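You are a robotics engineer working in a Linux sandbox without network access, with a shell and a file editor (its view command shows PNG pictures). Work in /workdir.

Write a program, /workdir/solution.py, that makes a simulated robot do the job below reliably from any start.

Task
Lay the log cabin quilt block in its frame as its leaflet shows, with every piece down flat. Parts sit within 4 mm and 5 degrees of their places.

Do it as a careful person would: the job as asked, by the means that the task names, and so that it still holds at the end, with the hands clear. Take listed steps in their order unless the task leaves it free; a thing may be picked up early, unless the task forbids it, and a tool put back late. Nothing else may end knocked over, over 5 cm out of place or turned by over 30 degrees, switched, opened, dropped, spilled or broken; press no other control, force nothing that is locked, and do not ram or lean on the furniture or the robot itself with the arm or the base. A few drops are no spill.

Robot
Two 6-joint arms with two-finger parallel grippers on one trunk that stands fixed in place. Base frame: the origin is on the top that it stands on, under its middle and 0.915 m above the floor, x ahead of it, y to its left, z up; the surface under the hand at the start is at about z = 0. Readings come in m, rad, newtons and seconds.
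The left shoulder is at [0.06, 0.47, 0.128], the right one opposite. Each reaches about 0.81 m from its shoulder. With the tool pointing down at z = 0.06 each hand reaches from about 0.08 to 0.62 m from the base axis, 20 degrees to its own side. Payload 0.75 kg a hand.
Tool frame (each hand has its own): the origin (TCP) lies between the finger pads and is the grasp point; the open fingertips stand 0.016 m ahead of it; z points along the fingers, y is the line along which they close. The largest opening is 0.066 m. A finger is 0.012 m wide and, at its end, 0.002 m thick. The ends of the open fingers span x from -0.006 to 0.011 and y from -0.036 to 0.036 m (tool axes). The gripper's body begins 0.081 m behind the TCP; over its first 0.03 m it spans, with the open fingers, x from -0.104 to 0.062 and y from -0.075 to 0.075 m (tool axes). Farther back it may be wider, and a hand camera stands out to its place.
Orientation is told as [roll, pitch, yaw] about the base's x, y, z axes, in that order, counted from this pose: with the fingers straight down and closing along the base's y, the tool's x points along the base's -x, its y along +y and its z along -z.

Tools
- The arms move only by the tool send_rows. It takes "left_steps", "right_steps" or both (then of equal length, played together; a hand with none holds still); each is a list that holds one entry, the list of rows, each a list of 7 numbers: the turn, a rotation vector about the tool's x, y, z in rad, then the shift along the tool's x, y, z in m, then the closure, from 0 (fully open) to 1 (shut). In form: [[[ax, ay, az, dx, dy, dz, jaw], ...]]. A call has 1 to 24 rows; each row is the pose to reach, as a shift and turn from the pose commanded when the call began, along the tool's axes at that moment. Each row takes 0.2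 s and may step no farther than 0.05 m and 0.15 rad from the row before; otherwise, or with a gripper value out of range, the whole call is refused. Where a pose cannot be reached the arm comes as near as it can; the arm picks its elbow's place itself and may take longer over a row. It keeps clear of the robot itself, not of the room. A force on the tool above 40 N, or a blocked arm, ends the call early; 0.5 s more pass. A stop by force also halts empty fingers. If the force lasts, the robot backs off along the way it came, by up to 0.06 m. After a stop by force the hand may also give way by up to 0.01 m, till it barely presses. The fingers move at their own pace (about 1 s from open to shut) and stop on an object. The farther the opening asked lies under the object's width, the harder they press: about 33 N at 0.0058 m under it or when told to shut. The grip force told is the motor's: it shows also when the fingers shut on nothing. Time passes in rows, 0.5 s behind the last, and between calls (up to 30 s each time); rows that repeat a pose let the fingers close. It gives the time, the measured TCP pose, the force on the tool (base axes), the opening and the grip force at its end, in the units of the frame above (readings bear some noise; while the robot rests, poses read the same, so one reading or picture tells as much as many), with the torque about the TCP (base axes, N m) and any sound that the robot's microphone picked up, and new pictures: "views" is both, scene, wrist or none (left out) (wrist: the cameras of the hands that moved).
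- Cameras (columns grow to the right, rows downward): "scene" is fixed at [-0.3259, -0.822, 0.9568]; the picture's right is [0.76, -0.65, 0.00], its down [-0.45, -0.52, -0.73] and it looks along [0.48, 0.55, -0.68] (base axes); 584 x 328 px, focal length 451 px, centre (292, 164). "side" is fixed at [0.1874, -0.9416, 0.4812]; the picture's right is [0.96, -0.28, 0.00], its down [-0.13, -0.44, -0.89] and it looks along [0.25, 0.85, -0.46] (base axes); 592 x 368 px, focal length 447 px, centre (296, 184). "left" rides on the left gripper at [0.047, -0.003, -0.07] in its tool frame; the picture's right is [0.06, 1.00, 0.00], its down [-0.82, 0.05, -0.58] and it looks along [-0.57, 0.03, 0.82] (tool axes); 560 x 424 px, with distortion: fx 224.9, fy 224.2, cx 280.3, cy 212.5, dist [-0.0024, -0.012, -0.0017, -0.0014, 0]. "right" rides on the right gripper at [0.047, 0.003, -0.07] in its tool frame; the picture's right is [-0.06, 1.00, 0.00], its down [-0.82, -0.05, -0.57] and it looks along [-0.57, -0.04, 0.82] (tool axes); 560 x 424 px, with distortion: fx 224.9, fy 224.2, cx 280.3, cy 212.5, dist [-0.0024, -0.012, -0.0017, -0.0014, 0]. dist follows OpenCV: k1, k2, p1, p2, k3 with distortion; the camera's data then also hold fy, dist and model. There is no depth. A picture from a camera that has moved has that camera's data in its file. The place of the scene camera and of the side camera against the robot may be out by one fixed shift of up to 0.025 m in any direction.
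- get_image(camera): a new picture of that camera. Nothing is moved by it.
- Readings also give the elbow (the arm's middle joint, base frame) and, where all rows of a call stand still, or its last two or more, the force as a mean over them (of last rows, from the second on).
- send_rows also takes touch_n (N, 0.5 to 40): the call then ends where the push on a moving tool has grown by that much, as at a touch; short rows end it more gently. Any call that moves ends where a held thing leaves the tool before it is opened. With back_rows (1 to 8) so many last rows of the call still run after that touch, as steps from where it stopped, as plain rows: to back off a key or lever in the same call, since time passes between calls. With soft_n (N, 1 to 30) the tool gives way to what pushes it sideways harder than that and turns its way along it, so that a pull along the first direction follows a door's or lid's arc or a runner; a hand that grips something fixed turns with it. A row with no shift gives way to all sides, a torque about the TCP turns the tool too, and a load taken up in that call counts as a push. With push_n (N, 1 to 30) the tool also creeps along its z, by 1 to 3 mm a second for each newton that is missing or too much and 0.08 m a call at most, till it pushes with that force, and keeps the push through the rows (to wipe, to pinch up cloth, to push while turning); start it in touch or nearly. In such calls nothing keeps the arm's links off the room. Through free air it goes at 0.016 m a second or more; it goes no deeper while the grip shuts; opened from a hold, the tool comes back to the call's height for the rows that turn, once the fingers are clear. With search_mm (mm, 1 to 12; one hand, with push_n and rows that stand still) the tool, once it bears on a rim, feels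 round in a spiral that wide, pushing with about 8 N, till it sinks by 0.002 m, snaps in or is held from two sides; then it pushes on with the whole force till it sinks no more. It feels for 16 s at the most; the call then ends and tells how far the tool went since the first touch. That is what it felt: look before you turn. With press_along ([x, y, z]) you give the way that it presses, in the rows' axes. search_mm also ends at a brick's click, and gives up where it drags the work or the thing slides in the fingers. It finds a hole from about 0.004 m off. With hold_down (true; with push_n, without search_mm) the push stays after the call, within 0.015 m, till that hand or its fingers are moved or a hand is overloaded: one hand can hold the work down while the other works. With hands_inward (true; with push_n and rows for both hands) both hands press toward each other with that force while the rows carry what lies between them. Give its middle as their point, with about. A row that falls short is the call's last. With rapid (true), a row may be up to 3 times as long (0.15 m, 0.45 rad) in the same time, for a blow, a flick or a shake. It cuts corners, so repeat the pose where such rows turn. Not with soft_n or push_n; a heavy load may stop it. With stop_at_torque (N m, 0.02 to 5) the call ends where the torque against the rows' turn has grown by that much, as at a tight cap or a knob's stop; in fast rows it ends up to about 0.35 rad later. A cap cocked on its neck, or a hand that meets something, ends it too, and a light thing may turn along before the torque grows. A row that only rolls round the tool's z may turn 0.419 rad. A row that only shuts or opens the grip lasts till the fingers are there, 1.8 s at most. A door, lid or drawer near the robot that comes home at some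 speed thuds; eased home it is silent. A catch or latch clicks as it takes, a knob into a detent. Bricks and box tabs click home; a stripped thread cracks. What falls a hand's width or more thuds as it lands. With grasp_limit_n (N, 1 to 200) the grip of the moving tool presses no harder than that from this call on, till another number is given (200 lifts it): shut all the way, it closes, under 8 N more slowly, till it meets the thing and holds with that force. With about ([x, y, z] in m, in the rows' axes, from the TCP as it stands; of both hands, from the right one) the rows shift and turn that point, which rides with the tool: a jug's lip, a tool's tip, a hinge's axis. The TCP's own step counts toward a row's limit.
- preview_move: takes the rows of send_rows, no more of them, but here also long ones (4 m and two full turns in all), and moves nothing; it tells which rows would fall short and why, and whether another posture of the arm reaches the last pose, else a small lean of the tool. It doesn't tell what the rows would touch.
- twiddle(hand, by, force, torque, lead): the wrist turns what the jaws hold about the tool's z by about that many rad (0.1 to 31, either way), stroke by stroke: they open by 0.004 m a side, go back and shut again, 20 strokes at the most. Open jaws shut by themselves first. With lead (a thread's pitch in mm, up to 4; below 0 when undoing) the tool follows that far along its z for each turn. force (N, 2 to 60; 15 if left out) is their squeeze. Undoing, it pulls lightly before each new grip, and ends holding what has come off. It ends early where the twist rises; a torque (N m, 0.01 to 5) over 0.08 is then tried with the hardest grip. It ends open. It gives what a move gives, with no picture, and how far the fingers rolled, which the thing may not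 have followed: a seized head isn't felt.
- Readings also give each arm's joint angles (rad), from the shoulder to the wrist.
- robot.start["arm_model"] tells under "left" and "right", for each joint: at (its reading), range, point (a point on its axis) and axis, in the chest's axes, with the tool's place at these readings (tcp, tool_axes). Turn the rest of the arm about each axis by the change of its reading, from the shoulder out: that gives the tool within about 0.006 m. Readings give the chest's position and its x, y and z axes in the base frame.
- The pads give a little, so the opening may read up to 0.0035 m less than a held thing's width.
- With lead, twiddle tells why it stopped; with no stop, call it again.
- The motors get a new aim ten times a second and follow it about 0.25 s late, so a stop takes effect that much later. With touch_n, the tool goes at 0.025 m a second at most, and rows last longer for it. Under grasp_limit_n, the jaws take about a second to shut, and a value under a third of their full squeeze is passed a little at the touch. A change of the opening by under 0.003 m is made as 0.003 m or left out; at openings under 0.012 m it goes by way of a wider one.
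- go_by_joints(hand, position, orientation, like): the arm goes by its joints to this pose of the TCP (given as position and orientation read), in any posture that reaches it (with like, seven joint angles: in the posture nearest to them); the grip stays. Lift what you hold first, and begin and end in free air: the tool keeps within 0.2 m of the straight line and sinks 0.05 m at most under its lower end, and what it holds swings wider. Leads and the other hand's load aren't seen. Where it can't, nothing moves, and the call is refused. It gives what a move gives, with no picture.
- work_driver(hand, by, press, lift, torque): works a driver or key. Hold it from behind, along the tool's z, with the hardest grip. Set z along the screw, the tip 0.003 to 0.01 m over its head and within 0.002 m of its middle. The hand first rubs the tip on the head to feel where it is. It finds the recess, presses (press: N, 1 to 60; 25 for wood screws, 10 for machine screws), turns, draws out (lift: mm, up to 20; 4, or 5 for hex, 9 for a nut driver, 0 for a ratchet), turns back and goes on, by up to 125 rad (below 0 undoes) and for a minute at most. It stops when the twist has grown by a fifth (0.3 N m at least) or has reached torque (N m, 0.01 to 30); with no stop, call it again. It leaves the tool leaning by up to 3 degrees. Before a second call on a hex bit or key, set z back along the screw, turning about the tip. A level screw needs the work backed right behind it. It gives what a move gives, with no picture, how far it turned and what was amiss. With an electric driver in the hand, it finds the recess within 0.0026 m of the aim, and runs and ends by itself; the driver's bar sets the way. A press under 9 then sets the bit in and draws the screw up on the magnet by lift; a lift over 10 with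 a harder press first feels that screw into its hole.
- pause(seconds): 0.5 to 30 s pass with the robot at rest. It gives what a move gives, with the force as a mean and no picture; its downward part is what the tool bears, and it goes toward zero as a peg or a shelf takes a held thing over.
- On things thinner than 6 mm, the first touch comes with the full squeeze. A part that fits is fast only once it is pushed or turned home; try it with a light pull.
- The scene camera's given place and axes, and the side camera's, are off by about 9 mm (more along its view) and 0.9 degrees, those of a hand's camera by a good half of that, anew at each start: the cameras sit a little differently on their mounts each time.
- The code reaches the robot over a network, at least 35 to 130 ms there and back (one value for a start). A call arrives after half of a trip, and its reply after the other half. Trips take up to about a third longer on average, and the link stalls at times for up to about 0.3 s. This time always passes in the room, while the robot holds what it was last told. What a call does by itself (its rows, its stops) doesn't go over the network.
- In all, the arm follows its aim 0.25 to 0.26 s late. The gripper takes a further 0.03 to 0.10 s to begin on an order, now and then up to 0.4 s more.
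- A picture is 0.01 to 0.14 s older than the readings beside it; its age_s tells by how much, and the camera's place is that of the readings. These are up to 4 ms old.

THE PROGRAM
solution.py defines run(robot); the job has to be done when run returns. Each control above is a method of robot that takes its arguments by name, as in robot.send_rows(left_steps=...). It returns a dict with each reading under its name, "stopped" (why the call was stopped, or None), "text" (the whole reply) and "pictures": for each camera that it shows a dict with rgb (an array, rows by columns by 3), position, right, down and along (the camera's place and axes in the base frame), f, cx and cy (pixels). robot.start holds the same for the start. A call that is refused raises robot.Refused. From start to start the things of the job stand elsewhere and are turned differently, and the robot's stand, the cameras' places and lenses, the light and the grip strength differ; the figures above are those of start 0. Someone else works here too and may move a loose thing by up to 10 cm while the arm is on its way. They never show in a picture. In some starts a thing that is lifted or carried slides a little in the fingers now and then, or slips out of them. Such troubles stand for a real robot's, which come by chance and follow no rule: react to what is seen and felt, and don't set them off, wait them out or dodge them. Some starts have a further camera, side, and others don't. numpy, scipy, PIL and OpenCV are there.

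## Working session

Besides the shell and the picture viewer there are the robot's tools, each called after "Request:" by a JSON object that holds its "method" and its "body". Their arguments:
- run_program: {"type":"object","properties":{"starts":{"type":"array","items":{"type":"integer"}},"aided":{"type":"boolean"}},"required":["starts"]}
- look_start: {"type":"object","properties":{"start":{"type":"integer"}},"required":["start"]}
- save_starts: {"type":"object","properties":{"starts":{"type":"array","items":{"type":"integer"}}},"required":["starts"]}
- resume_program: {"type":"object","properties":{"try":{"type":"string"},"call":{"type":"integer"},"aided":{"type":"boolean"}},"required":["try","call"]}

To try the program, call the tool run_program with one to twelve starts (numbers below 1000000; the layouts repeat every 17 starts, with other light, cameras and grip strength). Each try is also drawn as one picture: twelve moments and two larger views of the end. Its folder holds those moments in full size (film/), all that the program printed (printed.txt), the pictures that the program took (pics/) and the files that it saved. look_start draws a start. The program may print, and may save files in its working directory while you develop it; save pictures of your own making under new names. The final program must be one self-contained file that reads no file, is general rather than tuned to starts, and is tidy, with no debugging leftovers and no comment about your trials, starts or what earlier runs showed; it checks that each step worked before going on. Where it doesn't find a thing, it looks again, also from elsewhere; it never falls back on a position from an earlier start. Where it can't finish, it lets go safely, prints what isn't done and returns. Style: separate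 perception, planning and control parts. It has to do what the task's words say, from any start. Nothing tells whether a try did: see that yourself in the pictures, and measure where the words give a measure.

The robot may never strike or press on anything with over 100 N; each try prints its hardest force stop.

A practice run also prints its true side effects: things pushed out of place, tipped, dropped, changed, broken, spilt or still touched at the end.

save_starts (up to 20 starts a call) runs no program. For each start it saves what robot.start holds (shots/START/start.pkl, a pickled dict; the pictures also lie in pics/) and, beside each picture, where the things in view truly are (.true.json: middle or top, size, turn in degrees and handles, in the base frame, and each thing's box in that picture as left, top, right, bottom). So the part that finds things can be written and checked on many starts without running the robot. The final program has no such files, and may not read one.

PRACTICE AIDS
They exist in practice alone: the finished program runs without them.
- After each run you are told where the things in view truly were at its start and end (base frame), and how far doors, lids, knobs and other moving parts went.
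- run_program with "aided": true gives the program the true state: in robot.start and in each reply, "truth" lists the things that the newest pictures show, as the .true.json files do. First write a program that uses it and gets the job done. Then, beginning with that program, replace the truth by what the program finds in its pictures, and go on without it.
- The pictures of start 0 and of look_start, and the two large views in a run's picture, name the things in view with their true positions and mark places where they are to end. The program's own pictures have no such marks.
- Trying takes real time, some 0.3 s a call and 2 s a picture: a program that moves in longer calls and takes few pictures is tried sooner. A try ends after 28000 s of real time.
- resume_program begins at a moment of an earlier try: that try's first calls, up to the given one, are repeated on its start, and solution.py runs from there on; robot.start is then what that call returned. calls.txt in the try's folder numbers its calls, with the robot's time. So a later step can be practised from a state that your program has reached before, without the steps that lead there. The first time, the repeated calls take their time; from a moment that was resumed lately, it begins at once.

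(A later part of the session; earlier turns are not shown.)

```bash
cd /workdir && cat dev/hooks.py dev/lib.py dev/snap.py dev/ov.py dev/sum.py dev/e14.py dev/build.sh dev/extra.py; ls runs | tail -30; ls runs/015_*/snaps.pkl; pgrep -fa snap
```

```text
# ---------------- development hooks ----------------
import pickle as _pickle, time as _time, os as _os, traceback as _tb
np.set_printoptions(suppress=True, linewidth=200, precision=1)
_LOG = open('log.txt', 'w'); _S = dict(n=0, call=0, t=0, job=None, replies=[]); _ims = []
def log(*a):
    print(f'[{_S["call"]:3d} {_S["t"]:5.0f}]', *a, file=_LOG); _LOG.flush()
_print = print
def print(*a, **k):
    _print(*a, **k)
    if 'file' not in k: log('PRINT', *a)
_U = np.array([MM] * 3 + [DEG] * 3)
def _draw(pic, bodies, measured=None, z=1.5, text=''):
    im = np.clip(pic.rgb[..., ::-1] * (.7 + .3 * pic.clear[..., None]), 0, 255).astype(np.uint8)
    im = cv2.resize(im, None, fx=z, fy=z, interpolation=cv2.INTER_CUBIC)
    e = Edges(pic, bodies, measured or bodies)
    if len(e.point):
        o, s = e.offsets(2)
        for p, a, b, al in zip(e.pixel, o, s, e.alone):
            c = ((0, 255, 0) if al else (255, 255, 0)) if abs(a) < (1 if al else 2) and b > 9 else (0, 0, 255)
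            cv2.circle(im, tuple(np.int32((p + .5) * z * 16 - 8).tolist()), int(z * 10), c, -1, cv2.LINE_AA, 4)
    im = np.ascontiguousarray(im[::-1, ::-1]); cv2.putText(im, text, (5, 18), 0, .55, (0, 255, 255), 1, cv2.LINE_AA)
    return im
def _save(pic, bodies, text, measured=None):
    _os.makedirs('ov', exist_ok=True); _S['n'] += 1
    cv2.imwrite(f'ov/{_S["call"]:03d}_{_S["n"]:03d}.jpg', _draw(pic, bodies, measured, text=f'{_S["call"]} {text}'), [1, 85])
def _wrap(cls, name):
    def deco(f):
        old = getattr(cls, name); setattr(cls, name, lambda *a, **k: f(old, *a, **k))
    return deco
_sup = []
@_wrap(Fit, 'support')
def _(old, s, *b):
    r = old(s, *b); _sup[:] = [f'L{r.length:.0f} e{r.edges:.2f} c{r.colour:.2f} ends{[round(float(x),2) for x in r.ends]}', s]
    return r
@_wrap(Fit, 'conclude')
def _(old, s, ok):
    body = s.measured[0]; y = s.root @ s.moved
    a = inv(s.first[body]) @ s.picture.calibration._tool(s.picture.angles, s.first[s.picture.calibration]); b = inv(body.pose) @ s.picture.tool
    log('  follow', body.name, ok, _sup[0], 'rel', difference(b, a) / _U, 'chi %.1f' % norm(s.moved), 'at', body.pose[:3, 3] / MM, round(yaw_of(body.pose) / DEG, 1))
    _save(s.picture, s.bodies, f'{"" if ok else "FAILED "}follow {body.name} {_sup[0]}', s.measured)
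    return old(s, ok)
_match = []
@_wrap(Print, '_settle')
def _(old, s, *a):
    r = old(s, *a); _match.append(round(float(r[0]), 2)); return r
@_wrap(Print, 'locate')
def _(old, s, pic, guess):
    _match.clear(); r = old(s, pic, guess); sc = _S['job'].scene
    if sc.held is None:
        log('  print', s.piece.name, _match, None if r is None else difference(inv(guess) @ r, pose()) / _U)
        if r is not None: s.piece.pose = r; _save(pic, sc.bodies(), f'print {_match}', [s.piece])
    return r
@_wrap(Job, '__init__')
def _(old, s, robot): old(s, robot); _S['job'] = s
@_wrap(Scene, 'follow_held')
def _(old, s, pic, grip):
    clear = pic.clear.copy(); _sup[:] = ['']; r = old(s, pic, grip)
    nominal = inv(shift(z=s.held.size[2] / 2 + FINGERTIP) @ FINGERS_DOWN)
    log('  held', _match, _sup[0], None if r is None else difference(inv(nominal) @ r, pose()) / _U, 'SLID %.1f' % ((r[2, 3] - grip[2, 3]) / MM) if r is not None and abs(r[2, 3] - grip[2, 3]) > 1e-3 else '')
    after, pic.clear = pic.clear, clear; _save(pic, s.bodies() + [s.held], f'held {r is not None} {_match} {_sup[0]}', [s.held]); pic.clear = after
    return r
@_wrap(Scene, 'shows')
def _(old, s, pic, piece):
    r = old(s, pic, piece); log('  shows', piece.name, r); return r
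@_wrap(Scene, 'find_frame')
def _(old, s, pic):
    r = old(s, pic); log('  find_frame', r, _sup[:1], s.frame.pose is not None and (s.frame.pose[:2, 3] / MM, round(yaw_of(s.frame.pose) / DEG, 1)))
    r or _save(pic, s.bodies(), f'find_frame {r}'); return r
@_wrap(Scene, 'find_piece')
def _(old, s, pic, piece, anyhow=False):
    r = old(s, pic, piece, anyhow)
    if r or anyhow:
        log('  find_piece', piece.name, r, r and (piece.pose[:3, 3] / MM, round(yaw_of(piece.pose) / DEG, 1), round(tilt_of(piece.pose) / DEG, 1), piece.on_frame))
        _save(pic, s.bodies(), f'find {piece.name} {r}')
    return r
@_wrap(Arm, 'move')
def _(old, s, *goals, **k):
    c = _S['call']
    old(s, *goals, **k)
    log('  move', s.side[0], goals[-1][:3, 3] / MM, round(yaw_of(goals[-1] @ FINGERS_DOWN) / DEG), 'miss', difference(s.tool, goals[-1]) / _U, 'calls', _S['call'] - c, 'op', round(s.opening / MM, 1))
@_wrap(Arm, 'creep')
def _(old, s, *goals):
    old(s, *goals)
    log('  move', s.side[0], goals[-1][:3, 3] / MM, round(yaw_of(goals[-1] @ FINGERS_DOWN) / DEG), 'miss', difference(s.tool, goals[-1]) / _U, 'calls 1 sag', round(s.sag / MM, 1))
@_wrap(Seat, 'misfit')
def _(old, s, placement):
    r = old(s, placement); q = inv(s.pose) @ placement; e = apply(q @ flip_toward(0, yaw_of(q), s.period), np.array([(1, 0, -1), (-1, 0, -1)]) * s.size / 2); e = e[np.argsort(-e[:, 0])]
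    log('  MISFIT along %.1f' % (e[:, 0].mean() / MM), 'outward', e[:, 1] * (s.side or 1) / MM, 'up', (e[:, 2] - FLOOR) / MM); return r
@_wrap(HandCamera, 'calibrate')
def _(old, s, replies):
    m = s.mount; r = old(s, replies); log('  mount', s.side, r, difference(s.mount, m) / _U); return r
for _n in [n for n in ('pick', 'insert', 'hand_on', 'check', 'search', 'let_go', 'inspect', 'nudge', 'survey', 'put_back', 'right_up') if hasattr(Job, n)]:
    def _mk(n):
        @_wrap(Job, n)
        def _(old, s, *a, **k):
            log(n.upper(), *[x.name if hasattr(x, 'name') else x.arm.side for x in a if isinstance(x, (Piece, Hand))]); return old(s, *a, **k)
    _mk(_n)
class _Spy:
    def __init__(s, robot): s._r = robot; s.start = robot.start; s.Refused = robot.Refused
    def __getattr__(s, n):
        f = getattr(s._r, n)
        def g(**k):
            r = f(**k); _S['call'] += 1; _S['t'] = r.get('t', _S['t'])
            if r.get('stopped') or 'sound' in r['text'] or 'heard' in r['text']: log('REPLY', r['stopped'], [l for l in r['text'].split('\n') if not l.startswith(('left_', 'right_', 'chest'))])
            _S['replies'].append((n, {**r, 'pictures': {c: {a: b for a, b in p.items() if a != 'rgb'} for c, p in r['pictures'].items()}}))
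            return r
        return g
_run = run
def run(robot):
    t0 = _time.process_time()
    try: _run(_Spy(robot))
    except Exception: log(_tb.format_exc()); raise
    finally:
        _pickle.dump((robot.start, _S['replies']), open('replies.pkl', 'wb')); log('cpu', round(_time.process_time() - t0))
import sys,pickle,glob,json,time
for _f in sorted(glob.glob('/workdir/src/[0-9]_*.py')): exec(compile(open(_f).read(),_f,'exec'))
np.set_printoptions(suppress=True,linewidth=200,precision=3)
def read_cam(p): return pose(p['position'],Rotation.from_matrix(np.c_[p['right'],p['down'],p['along']]).as_matrix())
def draw(pic,bodies,measured=None,z=2,text=''):
    im=np.clip(pic.rgb[...,::-1]*(.6+.4*pic.clear[...,None]),0,255).astype(np.uint8)
    im=cv2.resize(im,None,fx=z,fy=z,interpolation=cv2.INTER_CUBIC)
    e=Edges(pic,bodies,measured or bodies)
    if len(e.point):
        o,s=e.offsets(2)
        for p,a,b,al in zip(e.pixel,o,s,e.alone):
            c=((0,255,0) if al else (255,255,0)) if abs(a)<(1 if al else 2) and b>9 else (0,0,255)
            cv2.circle(im,tuple(np.int32((p+.5)*z*16-8).tolist()),int(z*10),c,-1,cv2.LINE_AA,4)
    im=np.ascontiguousarray(im[::-1,::-1]);cv2.putText(im,text,(5,18),0,.5,(0,255,255),1,cv2.LINE_AA)
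    return im
def sheet(ims,path,cols=3):
    ims=list(ims)
    while len(ims)%cols: ims.append(ims[0]*0)
    cv2.imwrite(path,np.vstack([np.hstack(ims[i:i+cols]) for i in range(0,len(ims),cols)]))
U=np.array([MM]*3+[DEG]*3)
import os
class Replay:
    class Refused(Exception): pass
    def __init__(s,run):
        d=f'/workdir/runs/{run}'; s.start,s.replies=pickle.load(open(d+'/replies.pkl','rb')); s.n=0
        pngs=[f for f in sorted(glob.glob(d+'/pics/*.png'),key=lambda f:int(os.path.basename(f).split('_')[0])) if not os.path.basename(f).startswith('000_')]
        s.png=dict(zip([i for i,(n,_) in enumerate(s.replies) if n=='get_image'],pngs))
    def reply(s,i):
        n,r=s.replies[i]
        if n=='get_image': r={**r,'pictures':{c:{**p,'rgb':cv2.imread(s.png[i])[...,::-1].copy()} for c,p in r['pictures'].items()}}
        return r
    def __getattr__(s,name):
        def f(**k):
            if s.n>=len(s.replies) or s.replies[s.n][0]!=name: raise KeyboardInterrupt(f'diverged at {s.n}')
            s.n+=1; return s.reply(s.n-1)
        return f
_cache={}
def snaps(run):
    if run not in _cache: _cache[run]=Replay(run),pickle.load(open(f'/workdir/runs/{run}/snaps.pkl','rb'))
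    return _cache[run]
def restore(run,call,after=False):
    """job, hand, picture as they were when the picture of this call came in (after: when the next move began)"""
    rb,ss=snaps(run); s=ss[call,after]; job=Job(rb); sc=job.scene
    for h,(est,mount,white,reply) in zip(job.hands,s['hands']):
        h.arm.calibration.estimate=est.copy(); h.camera.mount=mount; h.camera.white=white; h.arm.reply=rb.start if reply<0 else rb.replies[reply][1]
    for b,(p,on,laid) in zip([sc.frame]+sc.pieces,s['bodies']):
        b.pose=p
        if b is not sc.frame: b.on_frame,b.laid=on,laid
    sc.belief.covariance=s['cov'].copy(); hand=job.hands[s['hand']]
    if s['held'] is not None: sc.held=sc.pieces[s['held']]; job.holder=job.hands[s['holder']]; job.grip=s['grip']
    pic=hand.camera.picture({**hand.arm.reply,'pictures':rb.reply(call-1)['pictures']})
    return job,hand,pic
# replays runs with their own solution.py and saves the state at each picture
exec(open('/workdir/dev/lib.py').read())
import tempfile,io,contextlib
for run in sys.argv[1:]:
    rb=Replay(run); os.chdir(tempfile.mkdtemp()); G={}
    exec(compile(open(f'/workdir/runs/{run}/solution.py').read(),'solution.py','exec'),G); G['_save']=lambda *a,**k:None
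    out={}; S={}
    def state(job,hand):
        sc=job.scene; idx=lambda r:-1 if r is rb.start else next(i for i,(n,x) in enumerate(rb.replies) if x is r)
        return dict(hands=[(h.arm.calibration.estimate.copy(),h.camera.mount,h.camera.white,idx(h.arm.reply)) for h in job.hands],
            bodies=[(b.pose,b.on_frame,getattr(b,'laid',0)) for b in [sc.frame]+sc.pieces],cov=sc.belief.covariance.copy(),hand=job.hands.index(hand),
            held=sc.held and sc.pieces.index(sc.held),holder=job.holder and job.hands.index(job.holder),grip=job.grip)
    def wrap_(cls,name,f):
        old=getattr(cls,name); setattr(cls,name,lambda *a,**k:f(old,*a,**k))
    def flush():
        if S.get('open'): out[S['open'],True]=state(S['job'],S['hand']); S['open']=None
    def picture(old,job,hand,*a,**k): flush(); S.update(job=job,hand=hand); return old(job,hand,*a,**k)
    def enter(old,sc,pic): old(sc,pic); out[rb.n,False]=state(S['job'],S['hand']); S['open']=rb.n
    def call(old,*a,**k): flush(); return old(*a,**k)
    wrap_(G['Job'],'picture',picture); wrap_(G['Scene'],'enter',enter); wrap_(G['Arm'],'_call',call)
    try:
        with contextlib.redirect_stdout(io.StringIO()): G['_run'](rb)
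    except KeyboardInterrupt as e: print(e)
    print(run,rb.n,len(rb.replies),len(out)); pickle.dump(out,open(f'/workdir/runs/{run}/snaps.pkl','wb'))
import sys,glob,cv2,numpy as np
# usage: ov.py RUN:call[:k] ...   (k = which overlay of that call, default first)
fs=[]
for a in sys.argv[1:]:
    r,c,*k=a.split(':'); r=r if '_' in r else None
    d=r or d
    fs.append(sorted(glob.glob(f'/workdir/runs/{d.replace("_","_start")}/ov/{int(c):03d}_*.jpg'))[int(k[0]) if k else 0])
ims=[cv2.imread(f) for f in fs][:6];cols=2 if len(ims)<=4 else 3
if cols==3: ims=[cv2.resize(i,None,fx=.75,fy=.75,interpolation=cv2.INTER_AREA) for i in ims]
if len(ims)==1: cols=1
while len(ims)%cols: ims.append(ims[0]*0)
cv2.imwrite('/workdir/v/o.jpg',np.vstack([np.hstack(ims[i:i+cols]) for i in range(0,len(ims),cols)]),[1,92])
import re,sys,glob
# one line per insertion: outward gaps after each stage and at the check
for run in sys.argv[1:]:
  for f in sorted(glob.glob(f'/workdir/runs/{run}*/log.txt')):
    print('==',f.split('/')[-2]); cur=''
    for l in open(f):
        t=re.sub(r'\s+',' ',l[11:]).strip().replace('[ ','[').replace(' ]',']')
        if t.startswith(('INSERT','HAND_ON')):
            if cur: print(cur)
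            cur=l[1:4].strip()+' '+t[0]+' '+' '.join(t.split()[1:]).replace(' log','').replace('right','r').replace('left','l')+':'; m=[]
        elif t.startswith('MISFIT') and cur and not cur.endswith('.'):
            a=re.findall(r'-?\d+\.\d*',t); cur+=f' o{a[1]},{a[2]}'+(f' a{a[0]} u{a[3]},{a[4]} .' if '| ' in cur[-22:] or cur.endswith('|') else '')
        elif t.startswith('CHECK') and not cur.endswith('.'): cur+=' |'
        elif t.startswith('PRINT') and cur: cur+=' !'+t[-14:]
    print(cur)
import re,sys,glob,numpy as np
np.set_printoptions(suppress=True,linewidth=200,precision=1)
for run in sys.argv[1:]:
  for f in sorted(glob.glob(f'/workdir/runs/{run}*/log.txt')):
    txt=open(f).read(); rows={'l':[],'r':[]}
    for m in re.finditer(r'INSERT (\w)\w+ ([\w ]+)\n(.*?)CHECK',txt,re.S):
        body=m.group(3)
        if 'PRINT' in body: continue
        mv=re.findall(r'move \w \[(.*?)\] (-?\d+) miss \[(.*?)\] calls (\d)',body)
        z=[float(x[2].split()[2]) for x in mv if float(x[0].split()[2])<float(mv[0][0].split()[2])-30]
        rows[m.group(1)].append(z)
    print(f.split('/')[-2],'L',rows['l'],'R',[(min(z),max(z)) for z in rows['r'] if z])
#!/bin/sh
cd /workdir && cat src/[0-9]_*.py > solution.py
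[ "$1" = final ] || cat dev/hooks.py >> solution.py
[ -f dev/extra.py ] && [ "$1" != final ] && cat dev/extra.py >> solution.py
python3 -m py_compile solution.py && rm -rf __pycache__ && wc -l solution.py
ATTEMPTS = 5
012_start1
012_start2
012_start3
012_start4
012_start5
013_start0
013_start10
013_start3
014_start0
014_start1
014_start10
014_start2
014_start3
014_start4
015_start1
015_start3
015_start6
015_start7
015_start8
015_start9
016_start11
016_start12
016_start13
016_start14
016_start15
016_start16
016_start17
016_start19
016_start20
016_start24
runs/015_start1/snaps.pkl
runs/015_start3/snaps.pkl
runs/015_start6/snaps.pkl
runs/015_start7/snaps.pkl
runs/015_start8/snaps.pkl
runs/015_start9/snaps.pkl
```

```bash
cd /workdir && export OMP_NUM_THREADS=1 && (python3 dev/snap.py 016_start11 016_start12 016_start13 016_start14 016_start15 > v/snapA.txt 2>&1 &) ; (python3 dev/snap.py 016_start16 016_start17 016_start19 016_start20 016_start24 > v/snapB.txt 2>&1 &) ; grep -H "PRINT\|REPLY" runs/016_*/log.txt | cut -c1-220; python3 dev/sum.py 016
```

```text
runs/016_start11/log.txt:[101   183] PRINT Mishap: the short pink log is not where it was.
runs/016_start11/log.txt:[103   187] PRINT Mishap: the short pink log is not where it was.
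runs/016_start11/log.txt:[365   641] PRINT The quilt block is laid.
runs/016_start12/log.txt:[ 62   116] PRINT Mishap: the short blue log is not in the fingers.
runs/016_start12/log.txt:[334   605] PRINT Mishap: the short cream log is not where it was.
runs/016_start12/log.txt:[379   692] REPLY stopped in row 9 (right hand): the held thing left the tool; the commanded pose is now the measured one ['t: 691.9', "right joints allow a turn about the tool's z of: [3.142, -2
runs/016_start12/log.txt:[379   692] PRINT Mishap: the right arm stopped: stopped in row 9 (right hand): the held thing left the tool; the commanded pose is now the measured one.
runs/016_start12/log.txt:[403   731] PRINT The quilt block is laid.
runs/016_start13/log.txt:[ 42    79] PRINT Mishap: the long blue log does not sit well.
runs/016_start13/log.txt:[142   258] REPLY stopped in row 9 (left hand): the held thing left the tool; the commanded pose is now the measured one ['t: 258.2', "left joints allow a turn about the tool's z of: [3.84, -2.09
runs/016_start13/log.txt:[142   258] PRINT Mishap: the left arm stopped: stopped in row 9 (left hand): the held thing left the tool; the commanded pose is now the measured one.
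runs/016_start13/log.txt:[395   695] PRINT The quilt block is laid.
runs/016_start14/log.txt:[204   368] REPLY stopped in row 5 (right hand): the force on the tool passed its limit at 51 N (the readings are from after the stop); the commanded pose is now the measured one ['t: 367.6', "ri
runs/016_start14/log.txt:[204   368] PRINT Mishap: the right arm stopped: stopped in row 5 (right hand): the force on the tool passed its limit at 51 N (the readings are from after the stop); the commanded pose is now th
runs/016_start14/log.txt:[211   376] REPLY stopped in row 6 (right hand): the force on the tool passed its limit at 55 N (the readings are from after the stop); the commanded pose is now the measured one ['t: 376.5', "ri
runs/016_start14/log.txt:[211   376] PRINT Mishap: the right arm stopped: stopped in row 6 (right hand): the force on the tool passed its limit at 55 N (the readings are from after the stop); the commanded pose is now th
runs/016_start14/log.txt:[218   386] REPLY stopped in row 6 (right hand): the force on the tool passed its limit at 46 N (the readings are from after the stop); the commanded pose is now the measured one ['t: 385.5', "ri
runs/016_start14/log.txt:[218   386] PRINT Mishap: the right arm stopped: stopped in row 6 (right hand): the force on the tool passed its limit at 46 N (the readings are from after the stop); the commanded pose is now th
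runs/016_start14/log.txt:[225   394] REPLY stopped in row 6 (right hand): the force on the tool passed its limit at 56 N (the readings are from after the stop); the commanded pose is now the measured one ['t: 394.5', "ri
runs/016_start14/log.txt:[225   394] PRINT Mishap: the right arm stopped: stopped in row 6 (right hand): the force on the tool passed its limit at 56 N (the readings are from after the stop); the commanded pose is now th
runs/016_start14/log.txt:[232   403] REPLY stopped in row 6 (right hand): the force on the tool passed its limit at 55 N (the readings are from after the stop); the commanded pose is now the measured one ['t: 403.4', "ri
runs/016_start14/log.txt:[232   403] PRINT Mishap: the right arm stopped: stopped in row 6 (right hand): the force on the tool passed its limit at 55 N (the readings are from after the stop); the commanded pose is now th
runs/016_start14/log.txt:[232   403] PRINT Not done, as the right arm stopped: stopped in row 6 (right hand): the force on the tool passed its limit at 55 N (the readings are from after the stop); the commanded pose is n
runs/016_start15/log.txt:[ 40    76] PRINT Mishap: the long blue log does not sit well.
runs/016_start15/log.txt:[ 89   164] PRINT Mishap: the short blue log does not go down.
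runs/016_start15/log.txt:[101   182] PRINT Mishap: the short blue log does not go down.
runs/016_start15/log.txt:[102   184] REPLY stopped in row 8 (left hand): the held thing left the tool; the commanded pose is now the measured one ['t: 184.5', "left joints allow a turn about the tool's z of: [2.967, -3.1
runs/016_start15/log.txt:[102   184] PRINT Mishap: the left arm stopped: stopped in row 8 (left hand): the held thing left the tool; the commanded pose is now the measured one.
runs/016_start15/log.txt:[120   230] PRINT Mishap: the short blue log is not where it was.
runs/016_start15/log.txt:[241   454] PRINT Mishap: the frame is not where it was.
runs/016_start15/log.txt:[456   827] PRINT Not done, as the last look does not show every piece in its seat.  Not laid: long blue log.
runs/016_start16/log.txt:[373   669] PRINT The quilt block is laid.
runs/016_start17/log.txt:[ 51    93] PRINT Mishap: the frame is not where it was.
runs/016_start17/log.txt:[ 86   157] PRINT Mishap: the long pink log is not where it was.
runs/016_start17/log.txt:[228   412] PRINT Mishap: the long yellow log does not go down.
runs/016_start17/log.txt:[330   583] PRINT Mishap: the long cream log does not sit well.
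runs/016_start17/log.txt:[416   731] PRINT The quilt block is laid.
runs/016_start19/log.txt:[359   651] PRINT The quilt block is laid.
runs/016_start20/log.txt:[248   444] PRINT Mishap: the long green log is not where it was.
runs/016_start20/log.txt:[275   488] PRINT Mishap: the long green log does not sit well.
runs/016_start20/log.txt:[300   528] PRINT Mishap: the short green log is not where it was.
runs/016_start20/log.txt:[416   736] PRINT The quilt block is laid.
runs/016_start24/log.txt:[ 53   102] PRINT Mishap: the short blue log does not go down.
runs/016_start24/log.txt:[132   250] REPLY stopped in row 16 (right hand): the held thing left the tool; the commanded pose is now the measured one ['t: 249.8', "right joints allow a turn about the tool's z of: [3.316, -
runs/016_start24/log.txt:[132   250] PRINT Mishap: the right arm stopped: stopped in row 16 (right hand): the held thing left the tool; the commanded pose is now the measured one.
runs/016_start24/log.txt:[160   330] PRINT Not done, as the short pink log is not to be found.  Not laid: short pink log, long purple log, short purple log, long yellow log, short yellow log, long green log, short green 
== 016_start11
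26 I l long blue: o-4.2,-4.
48 I l short blue: o-4.3,-4.1 o-0.3,0.2 | o-1.,-0.6 a-0.9 u-1.1,-1.1 .
70 H l long pink: o-181.6,-181.2
84 I r long pink: o-5.2,-4.8 o-0.,0.4 | o0.1,0.4 a-0.8 u-0.5,-1.2 . ! where it was. ! where it was.
110 H l short pink: o-163.,-13.5
126 I r short pink: o-2.3,-2.
147 I r long purple: o-5.6,-4.5 o0.1,0.5 | o0.1,0.4 a1.7 u-3.,-3.5 .
172 I r short purple: o-5.8,-4.6 o-0.6,-0.
193 I r long yellow: o-3.8,-3.3 o0.,-1.1 o-0.3,-0.4 | o-1.4,-0.7 a-0.5 u-1.2,-1.4 .
216 I r short yellow: o-4.2,-3.6 o0.1,0.1 | o-0.4,-0.3 a0.9 u-1.2,-1. .
243 I r long green: o-4.3,-4.9 o-0.5,0.1 | o-0.1,-0.1 a1.7 u-0.9,-1.4 .
265 I r short green: o-4.2,-3.9 o-1.,-0.3 o-0.3,-0.3 | o-0.7,-0.9 a-0.2 u-2.,-1.9 .
288 I r long cream: o-2.9,-2.5 o-0.4,-0.5 | o-0.4,-0.7 a0.3 u0.8,-0.9 .
311 H l short cream: o-64.4,-14.9
325 I r short cream: o-4.4,-4.3 o-0.6,-0.3 | o-0.3,-0.1 a-2.7 u-1.5,1.4 .
347 I r red hearth square: o-1.1,-1.2 o0.4,0.5 | o0.8,-0.8 a0.8 u-1.9,-1.9 . !block is laid.
== 016_start12
27 I l long blue: o-2.9,-2.2 o0.1,0.6 | o-0.,0.2 a-0.9 u-1.,1.5 .
50 I l short blue: o-2.5,-2.8 !n the fingers.
75 I r short blue: o-3.,-4.3 o0.1,-0.5 | o-0.1,0.1 a1.2 u-1.9,-2.1 .
97 H l long pink: o-180.4,-180.5
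114 I r long pink: o-5.1,-4.6 o-0.3,-0.1 | o0.2,0.1 a-0.5 u0.1,-0.6 .
136 H l short pink: o-163.7,-14.2
153 I r short pink: o-5.1,-4.6 o-0.5,0.2 | o-0.,0. a0.9 u-1.8,-0.7 .
175 I r long purple: o-3.3,-2.9 o-0.7,0.2 o-0.2,-0.1 | o-0.,-0. a1.0 u-1.7,-2.2 .
202 I r short purple: o-4.2,-4.1 o-0.2,-0.9 o-0.2,-0.3 | o-0.2,0.2 a0.5 u-2.,-2.1 .
226 I r long yellow: o-5.3,-4.9 o-0.5,-1.1 o-0.4,0.3 | o-0.6,0.2 a0.4 u1.9,2. .
253 I r short yellow: o-2.9,-2.6 o-0.3,-0.6 | o-0.3,-0.6 a-0.7 u-1.4,-0.5 .
277 I r long green: o-3.8,-4.1 o-0.6,-0.1 | o-0.9,-0.9 a1.3 u-1.4,-0.9 .
298 I r short green: o-3.8,-4.1 o-0.5,0.2 | o-0.4,-0. a-1.5 u-2.,-1.2 .
319 I r long cream: o-3.8,-3.7 o0.1,0. ! where it was.
342 H l short cream: o-64.6,-15.1
357 I r short cream: o-3.8,-3.6 o0.,-0.5 | o-0.2,-0.5 a-1.1 u-0.9,0.6 . ! measured one.
389 I r red hearth square: o-0.4,-0.3 o0.9,0.8 | o-1.6,-1.7 a2.0 u-2.4,-2.3 . !block is laid.
== 016_start13
26 I l long blue: o-5.5,-5. ! not sit well.
50 I r long blue: o-3.,-3.8 o0.1,0.5 | o-0.,0.5 a-1.7 u0.4,2.8 .
70 H l short blue: o-175.3,-0.8
84 I r short blue: o-4.6,-5.
106 H l long pink: o-180.6,-180.8
120 I r long pink: o-3.6,-2.9 o0.1,0.3 | o0.3,0.1 a-0.8 u-0.5,-1.6 . ! measured one.
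152 H l short pink: o-12.9,-162.4
170 I r short pink: o-3.4,-3.2 o-0.6,0.
190 I r long purple: o-4.6,-4.6 o0.2,-0.1 | o0.5,0. a1.6 u-1.6,-2. .
211 I r short purple: o-5.3,-4.3 o-0.7,0.
232 I r long yellow: o-3.9,-3.2 o-0.3,-0.3 | o-0.4,-0.3 a0.3 u2.6,2.2 .
254 I r short yellow: o-2.4,-3.
275 I r long green: o-4.2,-4.4 o-0.,-0.1 | o0.,-0.5 a1.2 u-1.3,-0.8 .
297 I r short green: o-3.2,-3.4 o-1.3,0.3 o-0.,0.2 | o-0.3,0.1 a-0.3 u-1.5,-1.1 .
321 I r long cream: o-3.7,-3.5 o-0.,-0.1 | o-0.1,-0.2 a-0.6 u-0.7,-1. .
343 H l short cream: o-63.9,-14.4
357 I r short cream: o-3.,-3.
379 I r red hearth square: o0.1,0.1 o-0.4,-0.4 | o0.,0.5 a-0.3 u-1.6,-1.5 . !block is laid.
== 016_start14
26 I l long blue: o-4.7,-4.3 o-0.2,0.2 | o-0.,0.4 a0.4 u-1.6,-1.8 .
47 I l short blue: o-3.,-3.6 o-0.5,0.6 | o-0.1,0.4 a-0.3 u-1.,-1.7 .
69 H l long pink: o-182.,-182.1
86 I r long pink: o-4.3,-4.2 o0.1,0.2 | o0.,0.1 a-0.0 u-0.2,-1. .
108 H l short pink: o-163.8,-14.3
122 I r short pink: o-4.8,-3.9 o-0.,-0.4 | o0.1,-0.4 a-0.2 u-1.3,-2. .
143 I r long purple: o-4.6,-4.8 o-0.3,-0.
164 I r short purple: o-4.,-4.7 o-0.4,-0.7 | o-0.2,-0.2 a1.3 u-1.2,-1.4 .
185 I r long yellow: o-3.2,-3.1 o-0.3,0.5 | o-0.5,0.4 a0.8 u1.4,0.6 . ! measured one. ! measured one. ! measured one. ! measured one. ! measured one. !hearth square.
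== 016_start15
26 I l long blue: o-4.9,-5.1 o-0.4,-0.3 | o-0.3,0.2 a4.7 u-3.8,-6.2 . ! not sit well.
52 I r long blue: o-4.2,-4.
76 I l short blue: o-4.8,-3.9 o-0.6,-1.2 o2.9,2.2 !s not go down.
89 I l short blue: o-4.2,-3.7 o1.8,0.4 !s not go down.
101 I l short blue: ! measured one. ! where it was.
132 I r short blue: o-3.8,-3.6 o-0.7,-0.1 o-1.,0.1 o-0.8,-0.
158 H l long pink: o-180.7,-180.2
174 I r long pink: o-3.8,-3.6 o-0.1,0.
196 H l short pink: o-13.4,-162.9
212 I r short pink: o-3.8,-3.7 o-1.1,0.4 o0.,0.3 | o0.3,0.1 a1.8 u-2.,-4.1 .
235 I r long purple: ! where it was.
243 I r long purple: o-3.7,-3.5 o-0.4,-1.
266 I r short purple: o-4.1,-3.9 o0.2,-0.
288 I r long yellow: o-3.2,-3.2 o-0.2,-0.3 | o-0.3,0.2 a1.0 u0.8,-0.7 .
309 I r short yellow: o-4.3,-4.4 o0.1,-0.4 | o-0.3,0.2 a-0.5 u-1.4,-1.6 .
330 I r long green: o-4.4,-4.
355 I r short green: o-4.9,-4.9 o0.1,-0.3 | o0.2,-0.2 a0.3 u-1.6,-0.7 .
376 I r long cream: o-4.,-4.1 o-0.1,-0.1 | o-0.5,-0.4 a1.0 u-0.8,-1.2 .
398 H l short cream: o-62.2,-12.7
412 I r short cream: o-4.4,-4.7 o-0.2,-0.3 | o0.,-0.5 a-0.4 u-0.6,1. .
436 I r red hearth square: o0.1,0.3 o-0.1,-0.1 | o0.8,0.9 a0.8 u-2.3,-2.2 . !long blue log.
== 016_start16
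35 I l long blue: o-3.8,-4.1 o0.1,0.3 | o-0.1,0.3 a1.3 u-1.9,-2. .
59 I l short blue: o-3.,-2.5 o0.2,0.3 | o-0.,0.4 a0.3 u-1.4,-1.4 .
82 H l long pink: o-181.9,-182.3
98 I r long pink: o-2.7,-2.9 o0.1,0.2 | o0.1,0.2 a-0.8 u-1.5,-1.3 .
122 H l short pink: o-163.5,-14.
138 I r short pink: o-4.6,-3.8 o0.5,-0.3 | o-0.2,-0.7 a-1.0 u-1.2,-0.5 .
160 I r long purple: o-4.4,-4.7 o-0.3,0.2 | o-0.3,-0.7 a1.1 u-2.,-3.2 .
181 I r short purple: o-3.5,-3.4 o-0.7,-0.5 | o-0.2,0. a1.7 u-1.6,-2.4 .
202 I r long yellow: o-3.4,-3.7 o-0.2,0.4 | o-0.,0.1 a0.5 u0.5,0.6 .
223 I r short yellow: o-3.9,-4.1 o0.1,-0.
245 I r long green: o-5.3,-5.2 o0.,-0.3 | o-0.8,-0.5 a1.5 u-1.4,-2. .
267 I r short green: o-3.9,-3.8 o0.5,0.5 | o-0.,-0.1 a1.0 u-2.,-2.1 .
289 I r long cream: o-5.,-4.9 o0.2,-0.3 | o0.1,0. a0.3 u-0.9,-1.3 .
314 H l short cream: o-64.5,-15.
333 I r short cream: o-2.9,-2.7 o-0.1,-0.1 | o-0.9,-0.7 a-1.7 u-1.5,-1.1 .
356 I r red hearth square: o1.1,1.2 o-0.8,-0.8 | o-2.1,-2.1 a0.5 u-1.7,-1.8 . !block is laid.
== 016_start17
26 I l long blue: o-3.5,-2.8 o-0.1,0.2 | o-0.1,0.3 a0.3 u-1.3,-1.3 .
47 H l short blue: ! where it was.
53 H l short blue: o-175.5,-1.
67 I r short blue: o-4.7,-4.1 o-0.2,-0.1 | o-0.2,0.1 a-0.1 u-0.8,-1. . ! where it was.
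96 H l long pink: o-181.6,-181.2
111 I r long pink: o-3.4,-3.1 o0.2,0.5 | o0.1,0.3 a-0.6 u-0.,-0.9 .
134 H l short pink: o-13.,-162.5
150 I r short pink: o-3.2,-3.6 o0.2,0.3 | o0.3,0.2 a0.8 u-1.6,-1.7 .
177 I r long purple: o-3.6,-4.1 o-0.2,0.2 | o0.1,0.2 a1.0 u-1.9,-3. .
199 I r short purple: o-3.5,-3.4 o0.4,0.4 | o0.2,0.4 a0.8 u-1.3,-2.2 .
222 I r long yellow: o-4.,-3.4 !s not go down.
228 I r long yellow: o-3.7,-3.8 o-0.3,-0.1 | o-0.6,-0.1 a0.6 u1.5,1.9 .
249 I r short yellow: o-4.8,-4.9 o-0.8,-0.5 o-0.7,-0.6 | o-0.3,-0.4 a-0.3 u-0.9,-1.5 .
272 I r long green: o-4.,-4.2 o0.3,-0.
294 I r short green: o-4.5,-4.5 o0.2,0.3 | o0.1,0.2 a0.0 u-2.,-2. .
316 I r long cream: o-3.7,-3.7 o-0.1,0. ! not sit well.
337 I r long cream: o-3.4,-3.4 o-0.2,0.1 | o-0.5,-0.6 a0.7 u-0.3,-0.7 .
357 H l short cream: o-63.9,-14.4
374 I r short cream: o-4.2,-4.2 o-0.8,-0.3 o-0.,-0.2 | o-0.2,-0.7 a-0.1 u-1.4,-1.1 .
398 I r red hearth square: o-0.2,-0.3 o1.1,1. !block is laid.
== 016_start19
26 I l long blue: o-3.1,-2.9 o0.,-0.
48 H l short blue: o-0.1,-174.6
63 I r short blue: o-4.2,-4.2 o0.,0.
85 H l long pink: o-181.3,-181.6
99 I r long pink: o-4.3,-4.7 o-0.,0.3 | o0.2,0.5 a-0.7 u-0.7,-1.1 .
121 H l short pink: o-163.3,-13.8
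135 I r short pink: o-3.1,-3.1 o0.4,0.
156 I r long purple: o-3.5,-3.6 o0.1,0.
178 I r short purple: o-4.8,-4.8 o-0.2,-0.3 | o-0.,0.2 a-0.0 u-1.6,-1.5 .
199 I r long yellow: o-4.6,-4.5 o0.2,0.6 | o-0.2,0.3 a-1.6 u-1.7,-1.7 .
221 I r short yellow: o-4.2,-3.8 o0.1,-0.2 | o0.1,0.2 a-0.1 u-1.1,-1.1 .
245 I r long green: o-4.1,-4.1 o-0.5,0.1 | o-0.6,-0.3 a0.6 u-1.2,-1.5 .
266 I r short green: o-4.2,-4.3 o0.2,0.4 | o0.5,0.4 a1.8 u-1.5,-1.8 .
287 I r long cream: o-4.1,-3.7 o0.1,-0.1 | o0.2,-0.1 a-1.5 u-0.9,-1.3 .
309 H l short cream: o-14.7,-64.2
323 I r short cream: o-4.1,-4.2 o0.5,-0.
345 I r red hearth square: o-0.5,-0.5 o0.3,0.4 | o0.,0.5 a1.0 u-1.6,-1.7 . !block is laid.
== 016_start20
27 I l long blue: o-4.,-4.3 o0.,0.
50 H l short blue: o-1.,-175.5
64 I r short blue: o-4.9,-5.5 o0.3,0.1 | o0.1,0.3 a0.2 u-1.4,-1.2 .
87 H l long pink: o-182.7,-182.5
102 I r long pink: o-5.,-4.3 o0.1,0.3 | o0.3,0.3 a-0.6 u-0.7,-0.9 .
124 H l short pink: o-162.8,-13.3
138 I r short pink: o-3.3,-3.4 o0.2,0.1 | o0.2,0.2 a0.6 u-1.2,-1.8 .
160 I r long purple: o-4.,-4.
182 I r short purple: o-6.1,-5.5 o0.2,0.2 | o0.3,0.1 a1.6 u-1.4,-1.2 .
204 I r long yellow: o-4.1,-3.7 o0.4,0.1 | o0.,0.2 a-1.3 u-1.9,-1.4 .
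229 I r short yellow: o-4.,-3.8 o-0.,-0.6 | o-0.4,-0.4 a-0.6 u-0.6,-0.1 . ! where it was.
257 I r long green: o-4.,-3.8 o-1.9,-0.1 o-0.2,-0.1 | o-1.5,-1.4 a0.3 u-0.9,-0.1 . ! not sit well.
283 I r long green: o-3.8,-3.8 o-0.4,-0.2 | o0.,-0.1 a0.4 u-0.8,-0.2 . ! where it was.
309 I r short green: o-3.9,-3.8 o0.3,0.5 | o-0.3,0.1 a1.2 u-1.8,-1.2 .
333 I r long cream: o-3.5,-3.5 o-0.4,-0.3 | o-0.2,-0.3 a-0.5 u-0.5,-1. .
356 H l short cream: o-14.6,-64.1
370 I r short cream: o-2.9,-3.1 o0.1,-0.2 | o-0.1,-0.3 a-2.4 u-0.9,0.1 .
401 I r red hearth square: o0.3,0.2 o0.6,0.6 | o-0.1,0.4 a-0.5 u-1.6,-1.5 . !block is laid.
== 016_start24
26 I l long blue: o-4.5,-4.4 o0.2,-0.1 | o0.1,0.1 a1.6 u-2.2,-3. .
47 I l short blue: o-3.2,-2.9 !s not go down.
53 I l short blue: o-5.,-4.6 o-0.2,-0.2 | o-0.1,0.2 a0.2 u-1.2,-1.2 .
75 H l long pink: o-182.6,-182.6
91 I r long pink: o-3.8,-3.3 o-0.2,0.4 | o-0.8,-0.2 a-1.8 u-2.6,-1.1 .
113 H l short pink: o-13.7,-163.2
131 I r short pink: ! measured one. !hearth square.
```

```bash
cd /workdir && sed -n '/PICK left long blue/,/PICK left short blue/p' runs/016_start15/log.txt | cut -c1-210 | head -90
```

```text
[ 19    38] PICK left long blue log
[ 20    46]   move l [163.7 323.9  88. ] 3 miss [ 1.2 -0.1  1.2 -0.2 -0.3 -0.2] calls 1 op 40.5
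[ 21    46]   follow long blue log True L505 e0.95 c1.00 ends[1.0, 1.0] rel [-5.4  4.1  2.6  0.   0.  -0.4] chi 1.2 at [242.4 325.4   9.3] 3.5
[ 22    49]   move l [242.4 325.4  42.8] 3 miss [ 0.1 -0.8  2.1  0.1 -0.   0.2] calls 1 op 40.5
[ 23    49]   follow long blue log True L578 e0.97 c0.98 ends[1.0] rel [-0.7  3.6 -1.5  0.1 -0.   0. ] chi 1.9 at [244.2 323.4  10.1] 1.4
[ 24    51]   move l [244.2 323.4  24.6] 1 miss [-0.   0.5  0.5  0.2  0.1  0. ] calls 1 op 40.5
[ 26    55]   move l [244.2 323.5  84.6] 1 miss [-0.2 -0.5  0.1 -0.   0.  -0.2] calls 1 op 23.3
[ 26    55] INSERT left long blue log
[ 27    59]   move l [181.1  10.4  84.6] 4 miss [-0.5  0.3 -0.8  0.2  0.1 -0. ] calls 1 op 23.3
[ 28    59]   held [0.99]  [ 0.4  0.1  9.3  0.   0.1 -0.1] 
[ 28    59]   follow frame True L737 e0.97 c0.90 ends[1.0, 0.97] rel [-1.3  1.9 -1.8 -0.2  0.   0.1] chi 2.0 at [250.6 -72.1   0. ] 4.0
[ 29    62]   move l [241.4  11.6  53.7] 4 miss [ 0.5 -0.9  0.2 -0.3 -0.1 -0.1] calls 1 op 23.3
[ 30    62]   held [0.99]  [ 0.4  0.1  9.3  0.1  0.1 -0.1] 
[ 30    62]   follow frame True L232 e0.95 c0.98 ends[0.8] rel [-0.3  0.2 -0.6 -0.1 -0.1  0.1] chi 1.3 at [250.8 -72.5   0. ] 4.0
[ 31    66]   move l [246.7  11.6  41.2] 4 miss [-0.6 -0.6 -0.7 -0.   0.1 -0. ] calls 1 sag 0.7
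[ 32    66]   held [0.99]  [ 0.4  0.1  9.3  0.   0.1 -0.1] 
[ 32    66]   follow frame True L221 e0.93 c0.93 ends[0.54] rel [-0.3 -0.4 -0.1 -0.   0.   0.1] chi 0.6 at [251.  -72.2   0. ] 4.0
[ 32    66]   MISFIT along 1.3 outward [-4.9 -5.1] up [2.6 3.1]
[ 33    68]   move l [244.6  12.8  41.2] 4 miss [-0.1 -0.6  0.1  0.1 -0.1  0. ] calls 1 sag 0.6
[ 33    68] LET_GO
[ 36    72]   move l [243.7  17.2  42.3] 4 miss [-0.4 -1.9 -0.2 -0.3 -0.  -0.4] calls 1 sag 0.7
[ 37    72]   held [0.99]  [ 1.7  0.1  4.  -0.1 -0.   0.2] SLID 1.7
[ 37    72]   follow frame True L236 e0.92 c0.92 ends[0.53] rel [-0.3  0.1 -0.  -0.   0.   0.1] chi 0.4 at [251.3 -72.3   0. ] 3.9
[ 37    72]   MISFIT along -0.1 outward [-0.4 -0.3] up [-0.7 -1.1]
[ 37    72] LET_GO
[ 38    74] CHECK left long blue log
[ 39    76]   move l [170.5  10.3  97. ] 4 miss [-2.3  0.6  0.1  0.1 -0.1  0. ] calls 1 op 36.3
[ 40    76]   follow frame True L1061 e0.98 c0.98 ends[0.95, 1.0] rel [ 0.7  0.4 -0.3 -0.  -0.1 -0.2] chi 0.7 at [251.  -72.5   0. ] 4.1
[ 40    76]   print long blue log [0.98] [ 4.6  0.1 -5.   0.  -0.7 -0.1]
[ 40    76]   MISFIT along 4.7 outward [-0.3  0.2] up [-3.8 -6.2]
[ 40    76] PRINT Mishap: the long blue log does not sit well.
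[ 40    76]   MISFIT along 4.7 outward [-0.3  0.2] up [-3.8 -6.2]
[ 40    76] PICK right long blue log
[ 41    80]   move l [200. 220. 300.] 0 miss [ 0.2 -0.7  1.4 -0.1  0.   0.2] calls 1 op 36.3
[ 42    85]   move r [174.6  10.6  92. ] 4 miss [ 0.  -0.3  1.7 -0.1  0.  -0.1] calls 1 op 40.3
[ 43    85]   follow frame True L1345 e0.94 c0.90 ends[0.82, 1.0] rel [ 9.1  0.5 -1.  -0.1  0.2 -2.9] chi 2.9 at [247.7 -73.1   0. ] 4.0
[ 43    85]   print long blue log [0.56, 0.97] [-3.9 -0.5 -0.9 -0.3 -0.5  0. ]
[ 44    88]   move r [257.9  16.1  51.3] 4 miss [ 1.4 -0.1  1.4  0.2  0.1 -0.2] calls 1 op 40.3
[ 45    88]   follow frame True L436 e0.97 c0.93 ends[0.8, 0.78] rel [0.3 1.7 0.7 0.1 0.  0. ] chi 1.6 at [244.  -73.9   0. ] 3.5
[ 45    88]   print long blue log [0.06, 0.99] [-6.1 -0.5  2.4 -0.2  0.2 -0.5]
[ 50    98]   move r [239.   14.2  37.4] 3 miss [-0.   1.5  1.7  0.3 -0.1  0.1] calls 5 op 40.3
[ 52   102]   move r [239.1  14.8  88.9] 3 miss [-0.4 -0.3  1.1  0.3 -0.1  0.1] calls 1 op 23.3
[ 52   102] INSERT right long blue log
[ 53   104]   move r [176.4   6.2  88.9] 4 miss [-1.   0.6 -0.7 -0.1 -0.  -0.3] calls 1 op 23.3
[ 54   104]   held [0.98]  [ 0.7 -0.3  4.7 -0.   0.1 -0. ] 
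[ 54   104]   follow frame True L757 e0.97 c0.95 ends[1.0, 1.0] rel [-0.2 -0.6 -0.6  0.   0.1 -0. ] chi 1.8 at [243.4 -73.6   0. ] 3.4
[ 55   107]   move r [235.   10.6  58.3] 3 miss [-0.7  0.1 -0.1 -0.1 -0.2  0.1] calls 1 op 23.3
[ 56   107]   held [0.99]  [ 0.7 -0.3  4.7  0.   0.1 -0. ] 
[ 56   107]   follow frame True L224 e0.95 c0.95 ends[0.64, 0.74] rel [ 0.   0.4  0.1  0.   0.  -0. ] chi 0.9 at [242.9 -73.8   0. ] 3.3
[ 57   111]   move r [239.6  10.7  44.3] 3 miss [ 0.2  0.3 -2.3 -0.1  0.  -0.1] calls 1 sag 2.3
[ 58   111]   held [0.99]  [ 0.7 -0.3  4.7  0.   0.  -0.1] 
[ 58   111]   follow frame True L403 e0.91 c0.93 ends[0.66, 0.43] rel [-0.3 -0.4 -0.1 -0.   0.   0.1] chi 0.6 at [243.  -73.4   0. ] 3.2
[ 58   111]   MISFIT along 2.2 outward [-4.2 -4. ] up [-0.4 -0.3]
[ 59   113]   move r [237.5  11.9  43.3] 3 miss [-0.6 -0.   1.5 -0.2 -0.1 -0. ] calls 1 sag 0.8
[ 60   115]   move r [237.2  16.4  43.3] 3 miss [-0.9 -1.2 -0.5 -0.4 -0.  -0. ] calls 1 sag 1.3
[ 61   115]   held [0.99]  [ 0.7 -0.3  4.7  0.   0.8 -0. ] 
[ 61   115]   follow frame True L222 e0.96 c0.93 ends[0.76, 0.65] rel [ 0.5  0.1  0.  -0.   0.  -0. ] chi 0.5 at [242.6 -73.5   0. ] 3.2
[ 61   115]   MISFIT along -0.6 outward [0.1 0.2] up [-0.8  1.8]
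[ 61   115] LET_GO
[ 62   116] CHECK right long blue log
[ 63   119]   move r [162.5  10.5  97. ] 3 miss [-1.3  0.4 -0.6  0.1  0.   0.2] calls 1 op 36.3
[ 64   119]   follow frame True L1191 e0.92 c0.89 ends[0.81, 1.0] rel [-0.1 -0.3  0.   0.   0.   0. ] chi 0.3 at [242.6 -73.4   0. ] 3.2
[ 64   119]   print long blue log [0.96] [ 2.3 -0.2 -1.8  0.1  1.3 -0. ]
[ 64   119]   MISFIT along 1.7 outward [-0.1 -0.1] up [-4.   0.4]
[ 64   119] PICK left short blue log
```

```bash
cd /workdir && sleep 200; cat v/snapA.txt v/snapB.txt; python3 dev/ov.py 016_15:21 :23 :40:1 :64:1
```

```text
016_start11 366 366 230
016_start12 404 404 246
016_start13 396 396 246
016_start14 235 235 142
016_start15 457 457 294
016_start16 374 374 224
016_start17 417 417 266
016_start19 360 360 224
016_start20 417 417 254
016_start24 161 161 102
```

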